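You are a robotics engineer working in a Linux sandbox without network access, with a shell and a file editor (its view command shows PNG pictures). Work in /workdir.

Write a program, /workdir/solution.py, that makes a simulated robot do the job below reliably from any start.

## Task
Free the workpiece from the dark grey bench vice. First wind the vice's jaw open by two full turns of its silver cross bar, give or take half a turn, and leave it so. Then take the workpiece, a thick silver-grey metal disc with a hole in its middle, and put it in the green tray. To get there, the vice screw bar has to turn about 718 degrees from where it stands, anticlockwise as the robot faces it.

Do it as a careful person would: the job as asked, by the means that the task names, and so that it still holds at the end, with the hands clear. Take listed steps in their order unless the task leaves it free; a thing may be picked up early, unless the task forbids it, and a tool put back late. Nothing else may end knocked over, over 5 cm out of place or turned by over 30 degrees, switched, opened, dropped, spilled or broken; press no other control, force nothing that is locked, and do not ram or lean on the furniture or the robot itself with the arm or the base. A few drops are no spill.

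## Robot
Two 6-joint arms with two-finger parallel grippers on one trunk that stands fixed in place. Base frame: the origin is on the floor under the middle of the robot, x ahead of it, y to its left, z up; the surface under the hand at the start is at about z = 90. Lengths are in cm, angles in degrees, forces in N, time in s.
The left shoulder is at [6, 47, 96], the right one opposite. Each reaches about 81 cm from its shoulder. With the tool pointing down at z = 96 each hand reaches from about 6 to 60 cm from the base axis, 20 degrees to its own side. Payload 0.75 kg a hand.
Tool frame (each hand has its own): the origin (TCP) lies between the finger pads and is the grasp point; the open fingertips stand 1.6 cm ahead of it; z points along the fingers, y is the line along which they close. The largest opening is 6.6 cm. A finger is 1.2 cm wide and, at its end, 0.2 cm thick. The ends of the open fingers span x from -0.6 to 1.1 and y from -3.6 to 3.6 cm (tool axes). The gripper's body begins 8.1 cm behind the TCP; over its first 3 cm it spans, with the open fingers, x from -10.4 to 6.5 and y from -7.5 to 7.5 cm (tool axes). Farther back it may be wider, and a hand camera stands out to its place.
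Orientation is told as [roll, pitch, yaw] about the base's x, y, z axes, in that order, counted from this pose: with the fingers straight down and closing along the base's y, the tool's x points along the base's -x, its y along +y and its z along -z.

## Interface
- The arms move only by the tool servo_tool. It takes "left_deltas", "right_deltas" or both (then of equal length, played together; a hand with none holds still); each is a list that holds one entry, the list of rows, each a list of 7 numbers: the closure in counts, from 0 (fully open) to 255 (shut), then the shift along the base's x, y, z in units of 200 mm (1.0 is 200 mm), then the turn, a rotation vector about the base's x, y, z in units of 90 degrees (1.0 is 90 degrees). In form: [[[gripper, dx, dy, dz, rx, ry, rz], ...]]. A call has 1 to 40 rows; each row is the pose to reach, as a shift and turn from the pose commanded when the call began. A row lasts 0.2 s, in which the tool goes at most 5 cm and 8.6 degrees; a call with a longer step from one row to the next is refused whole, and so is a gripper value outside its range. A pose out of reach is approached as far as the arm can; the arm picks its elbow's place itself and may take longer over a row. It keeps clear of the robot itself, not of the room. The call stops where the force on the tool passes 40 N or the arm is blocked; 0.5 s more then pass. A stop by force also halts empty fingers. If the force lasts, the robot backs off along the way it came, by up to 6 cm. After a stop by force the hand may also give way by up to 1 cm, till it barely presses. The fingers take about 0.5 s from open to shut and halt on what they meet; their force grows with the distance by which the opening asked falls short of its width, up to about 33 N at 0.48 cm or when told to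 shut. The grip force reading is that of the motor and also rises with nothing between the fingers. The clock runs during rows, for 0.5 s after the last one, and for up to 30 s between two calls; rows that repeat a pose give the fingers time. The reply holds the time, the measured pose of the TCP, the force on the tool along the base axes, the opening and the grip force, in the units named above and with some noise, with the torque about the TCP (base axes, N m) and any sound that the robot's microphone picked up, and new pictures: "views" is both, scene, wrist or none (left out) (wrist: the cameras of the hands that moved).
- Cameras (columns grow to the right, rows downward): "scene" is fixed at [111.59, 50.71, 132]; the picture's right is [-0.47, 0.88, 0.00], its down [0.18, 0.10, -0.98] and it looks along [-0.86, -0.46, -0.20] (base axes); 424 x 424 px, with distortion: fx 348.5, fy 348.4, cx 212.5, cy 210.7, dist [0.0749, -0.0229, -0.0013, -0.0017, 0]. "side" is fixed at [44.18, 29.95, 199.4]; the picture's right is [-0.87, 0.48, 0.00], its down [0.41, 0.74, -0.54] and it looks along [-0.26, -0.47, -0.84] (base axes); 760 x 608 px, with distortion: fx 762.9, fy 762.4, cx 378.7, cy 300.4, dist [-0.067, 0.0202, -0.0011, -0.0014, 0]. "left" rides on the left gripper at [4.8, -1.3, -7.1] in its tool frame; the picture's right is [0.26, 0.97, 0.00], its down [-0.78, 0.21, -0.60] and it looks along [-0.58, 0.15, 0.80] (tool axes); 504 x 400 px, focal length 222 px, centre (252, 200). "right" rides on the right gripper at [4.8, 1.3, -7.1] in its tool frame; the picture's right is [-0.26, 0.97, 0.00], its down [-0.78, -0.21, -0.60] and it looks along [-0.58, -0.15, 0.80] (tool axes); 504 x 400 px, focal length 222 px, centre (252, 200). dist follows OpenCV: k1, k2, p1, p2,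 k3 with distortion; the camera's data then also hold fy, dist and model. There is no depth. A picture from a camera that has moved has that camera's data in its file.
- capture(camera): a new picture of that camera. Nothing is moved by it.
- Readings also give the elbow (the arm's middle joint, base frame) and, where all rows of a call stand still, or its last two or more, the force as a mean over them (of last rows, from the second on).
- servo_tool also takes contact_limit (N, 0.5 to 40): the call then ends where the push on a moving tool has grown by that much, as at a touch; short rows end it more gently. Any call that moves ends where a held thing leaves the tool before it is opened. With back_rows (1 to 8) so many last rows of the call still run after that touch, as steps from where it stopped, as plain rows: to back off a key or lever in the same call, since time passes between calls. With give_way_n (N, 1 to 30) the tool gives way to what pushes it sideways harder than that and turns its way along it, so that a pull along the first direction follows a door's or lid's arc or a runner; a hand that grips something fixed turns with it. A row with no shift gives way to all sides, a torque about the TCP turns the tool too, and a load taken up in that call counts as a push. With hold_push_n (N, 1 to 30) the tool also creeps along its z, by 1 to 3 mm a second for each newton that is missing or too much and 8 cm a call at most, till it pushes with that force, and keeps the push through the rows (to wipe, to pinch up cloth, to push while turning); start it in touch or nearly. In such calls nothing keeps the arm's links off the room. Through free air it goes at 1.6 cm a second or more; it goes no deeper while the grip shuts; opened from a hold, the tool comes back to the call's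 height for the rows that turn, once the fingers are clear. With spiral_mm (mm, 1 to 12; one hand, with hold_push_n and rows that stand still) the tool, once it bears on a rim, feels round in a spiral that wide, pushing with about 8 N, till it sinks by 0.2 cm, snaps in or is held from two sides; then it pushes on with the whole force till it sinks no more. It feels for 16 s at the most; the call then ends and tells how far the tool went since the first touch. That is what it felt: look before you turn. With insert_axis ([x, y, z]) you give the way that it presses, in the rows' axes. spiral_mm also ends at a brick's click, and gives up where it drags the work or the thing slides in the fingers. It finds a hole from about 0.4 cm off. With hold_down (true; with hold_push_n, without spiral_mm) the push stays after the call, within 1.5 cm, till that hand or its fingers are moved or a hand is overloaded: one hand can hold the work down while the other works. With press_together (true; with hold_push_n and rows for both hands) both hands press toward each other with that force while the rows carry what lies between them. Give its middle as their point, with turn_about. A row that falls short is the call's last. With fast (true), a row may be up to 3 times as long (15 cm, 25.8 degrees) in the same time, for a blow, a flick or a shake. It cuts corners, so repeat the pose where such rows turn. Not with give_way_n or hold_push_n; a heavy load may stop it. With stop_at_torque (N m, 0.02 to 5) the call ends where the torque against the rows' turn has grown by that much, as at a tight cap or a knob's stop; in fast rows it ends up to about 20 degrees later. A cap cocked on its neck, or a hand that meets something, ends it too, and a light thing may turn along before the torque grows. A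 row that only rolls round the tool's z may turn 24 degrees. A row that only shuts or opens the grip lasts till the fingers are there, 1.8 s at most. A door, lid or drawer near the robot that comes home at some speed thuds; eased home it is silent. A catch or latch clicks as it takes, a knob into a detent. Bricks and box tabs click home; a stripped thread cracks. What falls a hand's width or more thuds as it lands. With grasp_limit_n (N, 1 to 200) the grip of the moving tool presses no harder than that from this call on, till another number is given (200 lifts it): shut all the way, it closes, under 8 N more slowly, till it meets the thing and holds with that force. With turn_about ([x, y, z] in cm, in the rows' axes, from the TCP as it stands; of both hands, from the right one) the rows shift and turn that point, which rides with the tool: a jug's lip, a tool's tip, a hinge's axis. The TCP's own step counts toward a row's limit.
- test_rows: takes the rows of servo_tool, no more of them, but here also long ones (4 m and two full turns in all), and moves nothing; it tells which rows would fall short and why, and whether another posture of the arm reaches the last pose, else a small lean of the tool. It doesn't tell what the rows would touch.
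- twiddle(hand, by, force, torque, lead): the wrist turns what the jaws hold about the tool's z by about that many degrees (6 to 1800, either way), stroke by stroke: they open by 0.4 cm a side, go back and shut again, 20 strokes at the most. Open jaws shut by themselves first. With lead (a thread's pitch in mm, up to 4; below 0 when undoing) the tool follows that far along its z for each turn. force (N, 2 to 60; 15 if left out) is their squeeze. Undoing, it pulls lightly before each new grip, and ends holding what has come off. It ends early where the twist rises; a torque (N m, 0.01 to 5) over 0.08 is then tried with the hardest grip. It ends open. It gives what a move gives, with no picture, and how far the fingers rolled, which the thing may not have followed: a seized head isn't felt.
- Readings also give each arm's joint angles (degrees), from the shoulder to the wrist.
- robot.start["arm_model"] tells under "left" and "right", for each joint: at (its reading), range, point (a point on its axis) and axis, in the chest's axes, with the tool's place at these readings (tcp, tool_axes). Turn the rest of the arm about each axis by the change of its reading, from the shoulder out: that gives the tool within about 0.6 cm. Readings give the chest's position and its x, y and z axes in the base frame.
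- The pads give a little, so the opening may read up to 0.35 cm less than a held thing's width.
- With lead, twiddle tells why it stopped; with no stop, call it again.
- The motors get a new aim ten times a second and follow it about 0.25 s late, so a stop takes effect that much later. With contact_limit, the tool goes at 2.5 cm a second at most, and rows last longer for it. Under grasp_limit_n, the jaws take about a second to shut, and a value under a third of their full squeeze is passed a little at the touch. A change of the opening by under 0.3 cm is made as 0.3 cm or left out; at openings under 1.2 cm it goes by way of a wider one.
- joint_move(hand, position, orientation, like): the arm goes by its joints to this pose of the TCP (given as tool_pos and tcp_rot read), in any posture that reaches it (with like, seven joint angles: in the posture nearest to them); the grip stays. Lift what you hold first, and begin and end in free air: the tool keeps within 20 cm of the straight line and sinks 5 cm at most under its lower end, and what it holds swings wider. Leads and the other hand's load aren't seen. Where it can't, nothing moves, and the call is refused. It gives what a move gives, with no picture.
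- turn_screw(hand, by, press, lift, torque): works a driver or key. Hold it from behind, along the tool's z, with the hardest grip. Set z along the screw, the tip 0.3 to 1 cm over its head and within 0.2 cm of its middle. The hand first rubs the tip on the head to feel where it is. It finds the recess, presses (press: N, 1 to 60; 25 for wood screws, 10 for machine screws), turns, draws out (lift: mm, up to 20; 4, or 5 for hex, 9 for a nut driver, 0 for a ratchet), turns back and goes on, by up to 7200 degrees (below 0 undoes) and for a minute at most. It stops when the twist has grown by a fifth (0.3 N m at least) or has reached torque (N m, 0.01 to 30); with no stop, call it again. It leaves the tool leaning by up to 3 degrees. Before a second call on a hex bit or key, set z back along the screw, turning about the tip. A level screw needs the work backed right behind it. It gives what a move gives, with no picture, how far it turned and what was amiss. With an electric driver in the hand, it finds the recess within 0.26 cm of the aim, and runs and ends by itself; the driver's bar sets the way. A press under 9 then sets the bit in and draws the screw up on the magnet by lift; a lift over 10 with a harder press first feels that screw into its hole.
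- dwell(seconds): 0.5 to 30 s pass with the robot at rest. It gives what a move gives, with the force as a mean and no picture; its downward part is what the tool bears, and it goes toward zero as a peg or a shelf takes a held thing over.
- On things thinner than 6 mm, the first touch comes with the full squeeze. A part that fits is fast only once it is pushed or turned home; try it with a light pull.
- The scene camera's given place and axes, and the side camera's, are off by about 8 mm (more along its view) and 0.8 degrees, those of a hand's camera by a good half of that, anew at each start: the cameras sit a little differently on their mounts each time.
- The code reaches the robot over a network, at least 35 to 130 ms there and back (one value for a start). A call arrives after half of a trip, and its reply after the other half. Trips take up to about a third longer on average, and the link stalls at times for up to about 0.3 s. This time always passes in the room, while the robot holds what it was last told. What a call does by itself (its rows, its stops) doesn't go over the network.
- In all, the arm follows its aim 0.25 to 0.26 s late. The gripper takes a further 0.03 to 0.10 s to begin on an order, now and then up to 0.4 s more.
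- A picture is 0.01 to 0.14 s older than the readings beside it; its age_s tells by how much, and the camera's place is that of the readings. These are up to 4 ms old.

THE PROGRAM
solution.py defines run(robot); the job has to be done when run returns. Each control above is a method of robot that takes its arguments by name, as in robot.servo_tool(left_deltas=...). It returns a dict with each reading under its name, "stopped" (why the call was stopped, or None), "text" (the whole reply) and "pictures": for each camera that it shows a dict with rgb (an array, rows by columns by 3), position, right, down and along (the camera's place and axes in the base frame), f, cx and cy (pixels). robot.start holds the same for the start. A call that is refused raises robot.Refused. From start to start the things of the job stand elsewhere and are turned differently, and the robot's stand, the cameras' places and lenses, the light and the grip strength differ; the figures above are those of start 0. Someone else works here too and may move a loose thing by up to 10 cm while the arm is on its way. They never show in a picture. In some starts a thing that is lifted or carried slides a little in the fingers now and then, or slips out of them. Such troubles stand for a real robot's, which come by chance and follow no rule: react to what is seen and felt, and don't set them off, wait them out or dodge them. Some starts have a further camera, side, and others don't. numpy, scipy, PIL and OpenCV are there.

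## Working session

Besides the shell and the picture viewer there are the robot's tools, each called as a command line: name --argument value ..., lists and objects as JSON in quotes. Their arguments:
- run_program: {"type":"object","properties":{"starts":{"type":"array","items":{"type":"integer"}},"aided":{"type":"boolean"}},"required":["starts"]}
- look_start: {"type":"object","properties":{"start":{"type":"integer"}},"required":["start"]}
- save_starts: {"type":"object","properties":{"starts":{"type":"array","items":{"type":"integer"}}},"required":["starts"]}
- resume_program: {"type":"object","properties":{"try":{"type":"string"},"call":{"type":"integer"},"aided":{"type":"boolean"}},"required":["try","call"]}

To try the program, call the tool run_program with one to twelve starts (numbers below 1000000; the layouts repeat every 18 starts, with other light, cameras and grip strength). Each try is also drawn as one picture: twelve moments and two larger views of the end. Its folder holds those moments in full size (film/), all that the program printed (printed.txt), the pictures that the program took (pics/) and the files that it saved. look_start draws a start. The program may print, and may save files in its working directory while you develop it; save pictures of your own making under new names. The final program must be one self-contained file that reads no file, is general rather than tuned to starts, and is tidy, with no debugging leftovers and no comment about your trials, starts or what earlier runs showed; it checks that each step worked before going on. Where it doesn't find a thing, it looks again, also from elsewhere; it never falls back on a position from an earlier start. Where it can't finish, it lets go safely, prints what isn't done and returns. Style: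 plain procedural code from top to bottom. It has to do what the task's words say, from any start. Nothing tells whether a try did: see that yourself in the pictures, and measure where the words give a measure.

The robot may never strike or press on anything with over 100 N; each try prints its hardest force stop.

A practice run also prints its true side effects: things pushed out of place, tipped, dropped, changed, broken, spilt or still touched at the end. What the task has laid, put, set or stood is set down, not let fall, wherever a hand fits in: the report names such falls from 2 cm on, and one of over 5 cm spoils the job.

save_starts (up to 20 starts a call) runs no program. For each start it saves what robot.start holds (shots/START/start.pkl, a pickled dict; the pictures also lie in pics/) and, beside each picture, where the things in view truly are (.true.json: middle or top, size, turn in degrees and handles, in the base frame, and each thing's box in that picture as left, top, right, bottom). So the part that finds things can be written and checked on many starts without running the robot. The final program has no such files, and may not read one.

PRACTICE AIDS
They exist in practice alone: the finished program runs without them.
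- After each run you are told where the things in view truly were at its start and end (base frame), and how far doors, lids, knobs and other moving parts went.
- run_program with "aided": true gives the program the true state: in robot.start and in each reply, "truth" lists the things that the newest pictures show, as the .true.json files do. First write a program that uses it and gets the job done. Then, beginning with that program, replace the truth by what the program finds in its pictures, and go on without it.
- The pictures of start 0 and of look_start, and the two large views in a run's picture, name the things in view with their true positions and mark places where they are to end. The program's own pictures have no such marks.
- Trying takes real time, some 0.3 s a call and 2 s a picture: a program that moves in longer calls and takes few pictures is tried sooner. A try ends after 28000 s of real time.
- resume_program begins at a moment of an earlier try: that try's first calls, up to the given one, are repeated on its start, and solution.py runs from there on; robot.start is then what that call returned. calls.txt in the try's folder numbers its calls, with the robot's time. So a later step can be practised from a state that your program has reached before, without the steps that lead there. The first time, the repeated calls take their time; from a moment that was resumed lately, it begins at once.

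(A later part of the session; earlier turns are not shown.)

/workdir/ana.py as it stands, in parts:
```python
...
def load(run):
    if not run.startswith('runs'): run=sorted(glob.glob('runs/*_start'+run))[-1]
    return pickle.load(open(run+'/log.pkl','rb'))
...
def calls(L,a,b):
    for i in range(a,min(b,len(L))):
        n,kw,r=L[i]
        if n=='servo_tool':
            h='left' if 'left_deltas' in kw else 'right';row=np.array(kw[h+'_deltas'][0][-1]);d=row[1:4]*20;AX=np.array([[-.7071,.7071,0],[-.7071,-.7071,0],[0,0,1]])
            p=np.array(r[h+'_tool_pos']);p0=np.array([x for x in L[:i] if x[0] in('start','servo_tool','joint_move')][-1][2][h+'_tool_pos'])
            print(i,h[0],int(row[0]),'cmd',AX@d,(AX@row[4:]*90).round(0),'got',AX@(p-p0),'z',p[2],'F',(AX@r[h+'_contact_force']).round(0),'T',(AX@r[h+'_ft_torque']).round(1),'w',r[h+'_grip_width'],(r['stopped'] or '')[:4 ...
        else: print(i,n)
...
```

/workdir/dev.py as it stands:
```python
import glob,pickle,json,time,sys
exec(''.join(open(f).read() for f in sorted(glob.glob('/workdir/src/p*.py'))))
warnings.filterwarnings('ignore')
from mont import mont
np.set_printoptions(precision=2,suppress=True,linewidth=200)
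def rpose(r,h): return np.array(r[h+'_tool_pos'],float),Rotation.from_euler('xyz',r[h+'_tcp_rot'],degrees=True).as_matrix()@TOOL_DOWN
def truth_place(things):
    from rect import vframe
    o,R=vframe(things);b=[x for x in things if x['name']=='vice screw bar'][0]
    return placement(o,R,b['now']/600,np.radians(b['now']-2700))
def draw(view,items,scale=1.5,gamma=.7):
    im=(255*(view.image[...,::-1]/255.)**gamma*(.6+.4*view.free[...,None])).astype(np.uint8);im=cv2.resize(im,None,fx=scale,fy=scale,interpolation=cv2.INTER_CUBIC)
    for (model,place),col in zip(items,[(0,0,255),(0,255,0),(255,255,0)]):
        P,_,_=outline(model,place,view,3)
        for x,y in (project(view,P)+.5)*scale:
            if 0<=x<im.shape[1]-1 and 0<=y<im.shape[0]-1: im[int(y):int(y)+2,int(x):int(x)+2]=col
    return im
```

run_program --starts '[200,201,202,203,204,205,206,207,208,209,210,211]'

```text
start 200: the program ran to its end; ended at 254 s after 210 calls; force stops 0; side effects: none; picture: runs/013_start200/film.png
truly, at the start (base frame, cm): vice screw bar middle [26.1, -7.8, 95.8], turned to 2701.7 degrees (shut 0.0, open 4680.0); seal carrier middle [32.6, -14.9, 99.3], turned -135.0 degrees; green weighing tray middle [46.0, -29.0, 90.8], turned -135.0 degrees; vice jaw middle [31.7, -13.3, 97.3], slid to 4.5 (shut 0.0, open 8.0); ink pad middle [54.8, -44.2, 90.8], turned -135.0 degrees
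truly, at the end (base frame, cm): vice screw bar middle [25.3, -6.9, 95.8], turned to 3418.5 degrees (shut 0.0, open 4680.0); seal carrier middle [46.6, -29.4, 91.0], turned -135.0 degrees; green weighing tray middle [46.0, -29.0, 90.8], turned -135.0 degrees; ink pad middle [54.8, -44.2, 90.8], turned -135.0 degrees; vice jaw middle [30.9, -12.5, 97.3], slid to 5.7 (shut 0.0, open 8.0); rubber stamp middle [65.1, -55.2, 93.9], turned -125.0 degrees
truly, parts that move: vice screw bar turns from 0 (shut) to 4680 (open) degrees: 2701.7 at the start, 2701.7 to 3418.5 on the way, 3418.5 at the end; vice jaw slides from 0 (shut) to 80 (open) mm: 45 at the start, 45 to 57 on the way, 57 at the end
The bar has turned by 719 degrees, the jaw by 1.17 cm.
The disc lies in the tray.

start 201: the program ran to its end; ended at 247 s after 198 calls; force stops 0; side effects: none; picture: runs/013_start201/film.png
truly, at the start (base frame, cm): vice screw bar middle [19.1, -7.8, 95.8], turned to 2701.7 degrees (shut 0.0, open 4680.0); seal carrier middle [25.5, -14.9, 99.3], turned -135.0 degrees; green weighing tray middle [38.9, -29.0, 90.8], turned -135.0 degrees; ink pad middle [47.7, -44.2, 90.8], turned -135.0 degrees; vice jaw middle [24.6, -13.3, 97.3], slid to 4.5 (shut 0.0, open 8.0); rubber stamp middle [58.0, -55.2, 93.9], turned -125.0 degrees; job card middle [61.5, -37.5, 90.0], turned -131.0 degrees
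truly, at the end (base frame, cm): vice screw bar middle [18.2, -6.9, 95.8], turned to 3421.5 degrees (shut 0.0, open 4680.0); seal carrier middle [39.2, -29.6, 91.0], turned -137.0 degrees; green weighing tray middle [38.8, -29.0, 90.8], turned -135.0 degrees; ink pad middle [47.7, -44.2, 90.8], turned -135.0 degrees; rubber stamp middle [58.0, -55.2, 93.9], turned -125.0 degrees; vice jaw middle [23.8, -12.5, 97.3], slid to 5.7 (shut 0.0, open 8.0); job card middle [61.5, -37.5, 90.0], turned -131.0 degrees
truly, parts that move: vice screw bar turns from 0 (shut) to 4680 (open) degrees: 2701.7 at the start, 2701.7 to 3421.5 on the way, 3421.5 at the end; vice jaw slides from 0 (shut) to 80 (open) mm: 45 at the start, 45 to 57 on the way, 57 at the end
The bar has turned by 719 degrees, the jaw by 1.23 cm.
The disc lies in the tray.

start 202: the program ran to its end; ended at 252 s after 205 calls; force stops 0; side effects: none; picture: runs/013_start202/film.png
truly, at the start (base frame, cm): vice screw bar middle [29.7, -11.3, 95.8], turned to 2701.7 degrees (shut 0.0, open 4680.0); seal carrier middle [36.2, -18.5, 99.3], turned -135.0 degrees; green weighing tray middle [49.5, -32.5, 90.8], turned -135.0 degrees; vice jaw middle [35.3, -16.9, 97.3], slid to 4.5 (shut 0.0, open 8.0); ink pad middle [58.3, -47.7, 90.8], turned -135.0 degrees
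truly, at the end (base frame, cm): vice screw bar middle [28.8, -10.4, 95.8], turned to 3421.8 degrees (shut 0.0, open 4680.0); seal carrier middle [50.0, -32.9, 91.0], turned -150.0 degrees; green weighing tray middle [49.5, -32.5, 90.8], turned -135.0 degrees; vice jaw middle [34.4, -16.0, 97.3], slid to 5.7 (shut 0.0, open 8.0); ink pad middle [58.3, -47.7, 90.8], turned -135.0 degrees
truly, parts that move: vice screw bar turns from 0 (shut) to 4680 (open) degrees: 2701.7 at the start, 2701.7 to 3421.8 on the way, 3421.8 at the end; vice jaw slides from 0 (shut) to 80 (open) mm: 45 at the start, 45 to 57 on the way, 57 at the end
The bar has turned by 720 degrees, the jaw by 1.19 cm.
The disc lies in the tray.

start 203: the program ran to its end; ended at 245 s after 198 calls; force stops 0; side effects: none; picture: runs/013_start203/film.png
truly, at the start (base frame, cm): vice screw bar middle [26.1, -7.8, 95.8], turned to 2701.7 degrees (shut 0.0, open 4680.0); seal carrier middle [32.6, -14.9, 99.3], turned -135.0 degrees; green weighing tray middle [46.0, -29.0, 90.8], turned -135.0 degrees; vice jaw middle [31.7, -13.3, 97.3], slid to 4.5 (shut 0.0, open 8.0); ink pad middle [54.8, -44.2, 90.8], turned -135.0 degrees
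truly, at the end (base frame, cm): vice screw bar middle [25.3, -6.9, 95.8], turned to 3420.3 degrees (shut 0.0, open 4680.0); seal carrier middle [46.6, -29.3, 91.0], turned -134.0 degrees; green weighing tray middle [46.0, -29.0, 90.8], turned -135.0 degrees; ink pad middle [54.8, -44.2, 90.8], turned -135.0 degrees; vice jaw middle [30.9, -12.5, 97.3], slid to 5.7 (shut 0.0, open 8.0); rubber stamp middle [65.1, -55.2, 93.9], turned -125.0 degrees
truly, parts that move: vice screw bar turns from 0 (shut) to 4680 (open) degrees: 2701.7 at the start, 2701.7 to 3420.3 on the way, 3420.3 at the end; vice jaw slides from 0 (shut) to 80 (open) mm: 45 at the start, 45 to 57 on the way, 57 at the end
The bar has turned by 718 degrees, the jaw by 1.19 cm.
The disc lies in the tray.

start 204: the program ran to its end; ended at 257 s after 198 calls; force stops 0; side effects: none; picture: runs/013_start204/film.png
truly, at the start (base frame, cm): vice screw bar middle [19.1, -14.8, 95.8], turned to 2701.7 degrees (shut 0.0, open 4680.0); seal carrier middle [25.5, -22.0, 99.3], turned -135.0 degrees; green weighing tray middle [38.9, -36.1, 90.8], turned -135.0 degrees; ink pad middle [47.7, -51.2, 90.8], turned -135.0 degrees; vice jaw middle [24.6, -20.4, 97.3], slid to 4.5 (shut 0.0, open 8.0); rubber stamp middle [58.0, -62.2, 93.9], turned -125.0 degrees; job card middle [61.5, -44.5, 90.0], turned -131.0 degrees
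truly, at the end (base frame, cm): vice screw bar middle [18.2, -14.0, 95.8], turned to 3420.4 degrees (shut 0.0, open 4680.0); seal carrier middle [39.3, -36.6, 91.0], turned -142.0 degrees; green weighing tray middle [38.9, -36.1, 90.8], turned -135.0 degrees; ink pad middle [47.7, -51.2, 90.8], turned -135.0 degrees; vice jaw middle [23.8, -19.6, 97.3], slid to 5.7 (shut 0.0, open 8.0); rubber stamp middle [58.0, -62.2, 93.9], turned -125.0 degrees; job card middle [61.5, -44.5, 90.0], turned -131.0 degrees
truly, parts that move: vice screw bar turns from 0 (shut) to 4680 (open) degrees: 2701.7 at the start, 2701.7 to 3420.4 on the way, 3420.4 at the end; vice jaw slides from 0 (shut) to 80 (open) mm: 45 at the start, 45 to 57 on the way, 57 at the end
The bar has turned by 719 degrees, the jaw by 1.21 cm.
The disc lies in the tray.

start 205: the program ran to its end; ended at 255 s after 195 calls; force stops 0; side effects: none; picture: runs/013_start205/film.png
truly, at the start (base frame, cm): vice screw bar middle [22.6, -11.3, 95.8], turned to 2701.7 degrees (shut 0.0, open 4680.0); seal carrier middle [29.1, -18.5, 99.3], turned -135.0 degrees; green weighing tray middle [42.4, -32.5, 90.8], turned -135.0 degrees; vice jaw middle [28.2, -16.9, 97.3], slid to 4.5 (shut 0.0, open 8.0); ink pad middle [51.2, -47.7, 90.8], turned -135.0 degrees
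truly, at the end (base frame, cm): vice screw bar middle [21.8, -10.4, 95.8], turned to 3420.9 degrees (shut 0.0, open 4680.0); seal carrier middle [43.3, -32.9, 91.0], turned -134.0 degrees; green weighing tray middle [42.7, -32.4, 90.8], turned -135.0 degrees; ink pad middle [51.2, -47.7, 90.8], turned -135.0 degrees; vice jaw middle [27.3, -16.0, 97.3], slid to 5.7 (shut 0.0, open 8.0); rubber stamp middle [61.5, -58.7, 93.9], turned -125.0 degrees; job card middle [65.1, -41.0, 90.0], turned -131.0 degrees
truly, parts that move: vice screw bar turns from 0 (shut) to 4680 (open) degrees: 2701.7 at the start, 2701.7 to 3420.9 on the way, 3420.9 at the end; vice jaw slides from 0 (shut) to 80 (open) mm: 45 at the start, 45 to 57 on the way, 57 at the end
The bar has turned by 719 degrees, the jaw by 1.19 cm.
The disc lies in the tray.

start 206: the program ran to its end; ended at 250 s after 209 calls; force stops 0; side effects: none; picture: runs/013_start206/film.png
truly, at the start (base frame, cm): vice screw bar middle [22.6, -11.3, 95.8], turned to 2701.7 degrees (shut 0.0, open 4680.0); seal carrier middle [29.1, -18.5, 99.3], turned -135.0 degrees; green weighing tray middle [42.4, -32.5, 90.8], turned -135.0 degrees; vice jaw middle [28.2, -16.9, 97.3], slid to 4.5 (shut 0.0, open 8.0); ink pad middle [51.2, -47.7, 90.8], turned -135.0 degrees
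truly, at the end (base frame, cm): vice screw bar middle [21.8, -10.4, 95.8], turned to 3420.8 degrees (shut 0.0, open 4680.0); seal carrier middle [43.0, -33.0, 91.0], turned -136.0 degrees; green weighing tray middle [42.4, -32.5, 90.8], turned -135.0 degrees; ink pad middle [51.2, -47.7, 90.8], turned -135.0 degrees; vice jaw middle [27.3, -16.0, 97.3], slid to 5.7 (shut 0.0, open 8.0); rubber stamp middle [61.5, -58.7, 93.9], turned -125.0 degrees; job card middle [65.1, -41.0, 90.0], turned -131.0 degrees
truly, parts that move: vice screw bar turns from 0 (shut) to 4680 (open) degrees: 2701.7 at the start, 2701.7 to 3420.8 on the way, 3420.8 at the end; vice jaw slides from 0 (shut) to 80 (open) mm: 45 at the start, 45 to 57 on the way, 57 at the end
The bar has turned by 719 degrees, the jaw by 1.20 cm.
The disc lies in the tray.

start 207: the program ran to its end; ended at 286 s after 235 calls; force stops 0; side effects: none; picture: runs/013_start207/film.png
truly, at the start (base frame, cm): vice screw bar middle [29.7, -11.3, 95.8], turned to 2701.7 degrees (shut 0.0, open 4680.0); seal carrier middle [36.1, -18.5, 99.3], turned -135.0 degrees; green weighing tray middle [49.5, -32.5, 90.8], turned -135.0 degrees; vice jaw middle [35.2, -16.9, 97.3], slid to 4.5 (shut 0.0, open 8.0); ink pad middle [58.3, -47.7, 90.8], turned -135.0 degrees
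truly, at the end (base frame, cm): vice screw bar middle [28.8, -10.4, 95.8], turned to 3420.7 degrees (shut 0.0, open 4680.0); seal carrier middle [50.0, -32.7, 91.0], turned 157.0 degrees; green weighing tray middle [49.5, -32.5, 90.8], turned -135.0 degrees; vice jaw middle [34.4, -16.0, 97.3], slid to 5.7 (shut 0.0, open 8.0); ink pad middle [58.3, -47.7, 90.8], turned -135.0 degrees
truly, parts that move: vice screw bar turns from 0 (shut) to 4680 (open) degrees: 2701.7 at the start, 2701.7 to 3420.7 on the way, 3420.7 at the end; vice jaw slides from 0 (shut) to 80 (open) mm: 45 at the start, 45 to 57 on the way, 57 at the end
The bar has turned by 719 degrees, the jaw by 1.20 cm.
STOP 223 stopped in row 3 (right hand): the held thing left the tool; the commanded pose is now the measured 
The disc lies in the tray.

start 208: the program ran to its end; ended at 254 s after 207 calls; force stops 0; side effects: none; picture: runs/013_start208/film.png
truly, at the start (base frame, cm): vice screw bar middle [29.7, -11.3, 95.8], turned to 2701.7 degrees (shut 0.0, open 4680.0); seal carrier middle [36.2, -18.5, 99.3], turned -135.0 degrees; green weighing tray middle [49.5, -32.5, 90.8], turned -135.0 degrees; vice jaw middle [35.3, -16.9, 97.3], slid to 4.5 (shut 0.0, open 8.0); ink pad middle [58.3, -47.7, 90.8], turned -135.0 degrees
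truly, at the end (base frame, cm): vice screw bar middle [28.8, -10.4, 95.8], turned to 3420.8 degrees (shut 0.0, open 4680.0); seal carrier middle [50.0, -32.8, 91.0], turned -135.0 degrees; green weighing tray middle [49.5, -32.5, 90.8], turned -135.0 degrees; vice jaw middle [34.4, -16.0, 97.3], slid to 5.7 (shut 0.0, open 8.0); ink pad middle [58.3, -47.7, 90.8], turned -135.0 degrees
truly, parts that move: vice screw bar turns from 0 (shut) to 4680 (open) degrees: 2701.7 at the start, 2701.7 to 3420.8 on the way, 3420.8 at the end; vice jaw slides from 0 (shut) to 80 (open) mm: 45 at the start, 45 to 57 on the way, 57 at the end
The bar has turned by 719 degrees, the jaw by 1.20 cm.
The disc lies in the tray.

start 209: the program ran to its end; ended at 273 s after 216 calls; force stops 3, the hardest at 40 N; side effects: none; picture: runs/013_start209/film.png
truly, at the start (base frame, cm): vice screw bar middle [26.1, -14.8, 95.8], turned to 2701.7 degrees (shut 0.0, open 4680.0); seal carrier middle [32.6, -22.0, 99.3], turned -135.0 degrees; green weighing tray middle [46.0, -36.1, 90.8], turned -135.0 degrees; vice jaw middle [31.7, -20.4, 97.3], slid to 4.5 (shut 0.0, open 8.0); ink pad middle [54.8, -51.2, 90.8], turned -135.0 degrees
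truly, at the end (base frame, cm): vice screw bar middle [25.3, -14.0, 95.8], turned to 3423.5 degrees (shut 0.0, open 4680.0); seal carrier middle [45.9, -37.3, 91.0], turned -137.0 degrees; green weighing tray middle [45.3, -36.8, 90.8], turned -135.0 degrees; vice jaw middle [30.9, -19.5, 97.3], slid to 5.71 (shut 0.0, open 8.0); ink pad middle [54.8, -51.2, 90.8], turned -135.0 degrees
truly, parts that move: vice screw bar turns from 0 (shut) to 4680 (open) degrees: 2701.7 at the start, 2701.7 to 3423.5 on the way, 3423.5 at the end; vice jaw slides from 0 (shut) to 80 (open) mm: 45 at the start, 45 to 57.1 on the way, 57.1 at the end
The bar has turned by 721 degrees, the jaw by 1.17 cm.
STOP 233 stopped in row 2 (right hand): the force on the tool passed its limit at 40 N (the readings are from
STOP 234 stopped in row 3 (right hand): the force on the tool passed its limit at 40 N (the readings are from
STOP 260 stopped in row 1 (right hand): the force on the tool passed its limit at 40 N (the readings are from
The disc lies in the tray.

start 210: the program ran to its end; ended at 247 s after 201 calls; force stops 0; side effects: none; picture: runs/013_start210/film.png
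truly, at the start (base frame, cm): vice screw bar middle [19.1, -14.8, 95.8], turned to 2701.7 degrees (shut 0.0, open 4680.0); seal carrier middle [25.5, -22.0, 99.3], turned -135.0 degrees; green weighing tray middle [38.9, -36.1, 90.8], turned -135.0 degrees; vice jaw middle [24.6, -20.4, 97.3], slid to 4.5 (shut 0.0, open 8.0); ink pad middle [47.7, -51.2, 90.8], turned -135.0 degrees; job card middle [61.5, -44.5, 90.0], turned -131.0 degrees; rubber stamp middle [58.0, -62.2, 93.9], turned -125.0 degrees
truly, at the end (base frame, cm): vice screw bar middle [18.2, -14.0, 95.8], turned to 3420.8 degrees (shut 0.0, open 4680.0); seal carrier middle [39.4, -36.9, 91.0], turned -134.0 degrees; green weighing tray middle [39.0, -36.0, 90.8], turned -135.0 degrees; ink pad middle [47.7, -51.2, 90.8], turned -135.0 degrees; vice jaw middle [23.8, -19.5, 97.3], slid to 5.7 (shut 0.0, open 8.0); rubber stamp middle [58.0, -62.2, 93.9], turned -125.0 degrees; job card middle [61.5, -44.5, 90.0], turned -131.0 degrees
truly, parts that move: vice screw bar turns from 0 (shut) to 4680 (open) degrees: 2701.7 at the start, 2701.7 to 3420.8 on the way, 3420.8 at the end; vice jaw slides from 0 (shut) to 80 (open) mm: 45 at the start, 45 to 57 on the way, 57 at the end
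The bar has turned by 719 degrees, the jaw by 1.18 cm.
The disc lies in the tray.

start 211: the program ran to its end; ended at 348 s after 267 calls; force stops 0; side effects: none; picture: runs/013_start211/film.png
truly, at the start (base frame, cm): vice screw bar middle [19.1, -0.7, 95.8], turned to 2701.7 degrees (shut 0.0, open 4680.0); seal carrier middle [25.5, -7.9, 99.3], turned -135.0 degrees; green weighing tray middle [38.9, -21.9, 90.8], turned -135.0 degrees; vice jaw middle [24.6, -6.3, 97.3], slid to 4.5 (shut 0.0, open 8.0); ink pad middle [47.7, -37.1, 90.8], turned -135.0 degrees; job card middle [61.5, -30.4, 90.0], turned -131.0 degrees
truly, at the end (base frame, cm): vice screw bar middle [18.2, 0.2, 95.8], turned to 3421.0 degrees (shut 0.0, open 4680.0); seal carrier middle [39.6, -22.4, 91.0], turned -160.0 degrees; green weighing tray middle [39.0, -21.9, 90.8], turned -135.0 degrees; ink pad middle [47.7, -37.1, 90.8], turned -135.0 degrees; rubber stamp middle [58.0, -48.1, 93.9], turned -125.0 degrees; kitchen scale tare button middle [35.3, -81.2, 97.9], slid to -0.0 (shut 0.0, open 0.2); job card middle [61.5, -30.4, 90.0], turned -131.0 degrees
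truly, parts that move: vice screw bar turns from 0 (shut) to 4680 (open) degrees: 2701.7 at the start, 2701.7 to 3421 on the way, 3421 at the end; vice jaw slides from 0 (shut) to 80 (open) mm: 45 at the start, 45 to 57 on the way, 57 at the end; kitchen scale tare button slides from 0 (shut) to 2 (open) mm: -0 at the start, -0 to -0 on the way, -0 at the end
The bar has turned by 719 degrees, the jaw by 1.19 cm.
STOP 229 stopped in row 2 (right hand): the held thing left the tool; the commanded pose is now the measured 
STOP 259 stopped in row 1 (right hand): the held thing left the tool; the commanded pose is now the measured 
The disc lies in the tray.
```

```bash
cd /workdir && python3 ana.py 209 c 222 266 | cut -c1-150 | grep -v -e ' fit$' ; python3 - <<'E'
from ana import *
L=load('209')
for i in (232,233,234,235,259,260):
    r=L[i][2]
    if 'right_tool_pos' in r: print(i,r['right_tool_pos'],r['right_tcp_rot'],r['right_joint angles'])
for s,ii in (('207',[223]),('211',[229,259])):
    L=load(s)
    for i in ii: calls(L,i-1,i+1)
E
```

```text
222 capture
224 r 0 cmd [-0.04 -0.   -0.58] [ 0. -0. -0.] got [ 0.01  0.01 -0.51] z 99.91 F [-1. -3.  7.] T [ 0.4 -0.1  0. ] w 6.6 
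225 r 0 cmd [-0.08 -0.01 -0.65] [ 0. -0. -0.] got [-0.01 -0.01 -0.63] z 99.28 F [-1. -3.  7.] T [ 0.4 -0.1  0. ] w 6.6 
226 r 0 cmd [-0.11  0.   -0.6 ] [-0. -0.  0.] got [ 0.16 -0.05 -0.34] z 98.94 F [ 1. -2. 11.] T [ 0.5  0.2 -0.1] w 6.6 
227 r 0 cmd [-0.27  0.05 -0.26] [0. 0. 0.] got [ 0.12 -0.02 -0.17] z 98.77 F [ 5. -6. 15.] T [ 1.   0.4 -0.2] w 6.6 
228 r 0 cmd [-0.39  0.07 -0.09] [0. 0. 0.] got [ 0.    0.01 -0.03] z 98.74 F [ 7. -8. 17.] T [ 0.8  0.4 -0.2] w 6.6 
229 capture
231 r 255 cmd [0. 0. 0.] [0. 0. 0.] got [ 0.05 -0.42 -0.06] z 98.68 F [ 8. -8.  7.] T [ 0.8  0.7 -0.3] w 4.8 
232 r 255 cmd [-0.14 -0.01  1.32] [1. 0. 0.] got [-0.01 -0.01  0.11] z 98.79 F [ 11.  -2. -17.] T [-1.  -0.2 -0.3] w 4.8 
233 r 255 cmd [-0.27 -0.01  2.53] [-1.  0. -0.] got [-0.35 -0.09  1.02] z 99.81 F [ 0. -2.  2.] T [0.5 0.1 0.1] w 4.78 stopped in row 2 (right hand): 
234 r 255 cmd [-5.21  0.4   1.04] [-2. -0. -0.] got [-0.12  0.01  0.1 ] z 99.91 F [ 0. -1.  0.] T [ 0.3 -0.2  0. ] w 4.8 stopped in row 3 (right hand)
235 capture
237 r 255 cmd [0.   0.   1.34] [0. 0. 0.] got [ 0.03 -0.01  0.15] z 100.06 F [  4.  14. -27.] T [-0.6  0.1 -0.3] w 4.8 
238 r 255 cmd [-0.03  0.01  2.53] [-1. -0.  0.] got [-0.18 -0.18  2.57] z 102.63 F [  1.   2. -10.] T [-0.4  0.2 -0.1] w 4.54 
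239 r 255 cmd [0.15 0.19 1.31] [-0.  0. -0.] got [0.16 0.25 1.3 ] z 103.93 F [  0.   0. -10.] T [-0.4  0.  -0. ] w 4.54 
240 r 255 cmd [-18.84   0.6    4.28] [-2.  3. -1.] got [-18.59   0.7    5.36] z 109.29 F [ 11.  16. -12.] T [-0.4  0.1 -0.1] w 4.54 
241 capture
243 r 255 cmd [-2.23  0.66 -5.11] [ 2.  1. -0.] got [-2.36  0.64 -4.5 ] z 104.79 F [-2. -4.  8.] T [ 0.3 -0.3 -0. ] w 4.54 
244 r 255 cmd [ 0.14  0.03 -0.61] [ 1. -0. -0.] got [ 0.04  0.11 -0.63] z 104.16 F [-2. -3.  6.] T [ 0.3 -0.3  0.1] w 4.54 
245 capture
247 r 255 cmd [-0.12 -0.09 -2.4 ] [-0. -2. -0.] got [-0.11 -0.13 -2.38] z 101.78 F [-2. -3.  6.] T [ 0.4 -0.1  0. ] w 4.54 
248 r 255 cmd [-0.12 -0.06 -2.42] [-0. -0. -0.] got [-0.11 -0.04 -2.32] z 99.46 F [-2. -4.  6.] T [ 0.4 -0.1  0. ] w 4.54 
249 r 255 cmd [-0.13 -0.11 -2.51] [0. 0. 0.] got [-0.12 -0.12 -2.56] z 96.9 F [-2. -3.  7.] T [ 0.4 -0.2 -0. ] w 4.54 
250 capture
251 r 255 cmd [-0.06 -0.02 -2.47] [ 0.  0. -0.] got [-0.08 -0.02 -2.66] z 94.24 F [-1. -4.  6.] T [ 0.4 -0.2  0. ] w 4.54 
252 r 255 cmd [-0.03 -0.03 -2.29] [ 0.  0. -0.] got [-0.04  0.07 -2.15] z 92.09 F [-3. -4. 10.] T [ 0.4 -0.4  0. ] w 4.56 
253 capture
254 r 255 cmd [ 0.07  0.11 -0.35] [0. 0. 0.] got [-0.04 -0.02 -0.04] z 92.05 F [-4. -3. 13.] T [ 0.5 -0.4  0. ] w 4.54 
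255 r 255 cmd [ 0.08  0.12 -0.35] [0. 0. 0.] got [-0.01  0.01 -0.04] z 92.01 F [-10. -11.  20.] T [ 0.8 -0.3  0.1] w 4.52 
256 r 255 cmd [ 0.09  0.12 -0.35] [0. 0. 0.] got [0.   0.01 0.02] z 92.03 F [ -9. -13.  23.] T [ 0.8 -0.3  0.1] w 4.52 
257 r 255 cmd [ 0.1   0.12 -0.35] [0. 0. 0.] got [ 0.    0.   -0.01] z 92.02 F [ -8. -11.  26.] T [ 0.9 -0.3  0. ] w 4.52 
258 r 255 cmd [ 0.1   0.12 -0.35] [0. 0. 0.] got [-0.01  0.01  0.  ] z 92.02 F [-10. -12.  31.] T [ 1.1 -0.3  0.1] w 4.52 
259 r 255 cmd [ 0.11  0.13 -0.35] [0. 0. 0.] got [0.01 0.01 0.01] z 92.03 F [-11. -12.  35.] T [ 1.2 -0.3  0.1] w 4.52 
260 r 255 cmd [ 0.11  0.13 -0.35] [0. 0. 0.] got [0.06 0.01 0.09] z 92.12 F [ 5.  6. -1.] T [-0.3  0.2 -0. ] w 4.52 stopped in row 1 (right hand): the
261 r 0 cmd [0. 0. 0.] [0. 0. 0.] got [-0.01 -0.01  0.06] z 92.18 F [ 0. -1.  1.] T [-0.1  0.1  0. ] w 6.6 
262 r 0 cmd [0.   0.   1.45] [0. 0. 0.] got [0.06 0.14 0.63] z 92.81 F [ 4.  5. -7.] T [-0.3  0.2 -0. ] w 6.6 
263 r 0 cmd [-0.06 -0.14  2.27] [-1.  1. -0.] got [-0.11 -0.23  1.63] z 94.44 F [ 1.  1. -9.] T [-0.3  0.2 -0. ] w 6.6 
264 r 0 cmd [0.05 0.09 2.09] [-1.  1. -0.] got [0.01 0.   2.2 ] z 96.64 F [-0. -1. -8.] T [-0.2  0.1  0. ] w 6.6 
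265 r 0 cmd [0.04 0.09 1.33] [0. 0. 0.] got [0.01 0.03 1.25] z 97.89 F [ 1.  1. -9.] T [-0.4  0.2 -0. ] w 6.6 
232 [32.44, -21.12, 98.79] [-0.9, 8.7, -45.6] [39.8, 4.4, 0.0, 98.9, 8.8, 78.4, 83.4]
233 [32.75, -21.3, 99.81] [-2.7, 8.1, -45.8] [39.7, 5.4, 0.0, 95.7, 7.9, 82.4, 84.0]
234 [32.83, -21.39, 99.91] [-2.2, 10.9, -45.1] [38.0, 5.3, 0.0, 95.8, 10.7, 82.5, 81.1]
259 [47.07, -37.43, 92.03] [2.3, 6.5, -46.9] [10.0, 17.6, 0.0, 93.8, 7.1, 70.4, 54.4]
260 [47.02, -37.39, 92.12] [2.7, 6.2, -46.9] [10.0, 17.1, 0.0, 94.3, 7.2, 69.9, 54.4]
222 r 255 cmd [-5.19 -0.06  0.21] [-1. -1. -0.] got [-5.18  0.39  1.33] z 106.63 F [ 6. 15. -8.] T [-0.2  0.2 -0.1] w 4.52 
223 r 255 cmd [-5.06 -0.71 -1.05] [ 2. -0.  1.] got [-4.98 -0.76 -1.06] z 105.57 F [-4. -6.  5.] T [ 0.3 -0.2  0. ] w 0.0 stopped in row 3 (right hand): the held 
228 r 255 cmd [-5.13  0.51 -0.74] [ 1.  0. -0.] got [-5.17  0.64 -0.72] z 105.74 F [  1. -20.   8.] T [0.4 0.1 0.1] w 4.46 
229 r 255 cmd [-4.96  0.04 -0.05] [-0.  0.  0.] got [-5.13  0.15  0.02] z 105.76 F [ 1.  7. -6.] T [-0.5 -0.1 -0. ] w 0.0 stopped in row 2 (right hand): the held 
258 r 255 cmd [-0.    0.05  2.45] [-1.  1. -0.] got [-0.03 -0.03  1.74] z 94.76 F [ 1.  3. -9.] T [-0.3  0.1 -0. ] w 3.6 
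259 r 255 cmd [0.02 0.08 2.18] [-1.  0. -0.] got [-0.01  0.04  0.36] z 95.12 F [ 4.  9. -4.] T [-0.4  0.2 -0. ] w 0.0 stopped in row 1 (right hand): the held 
```

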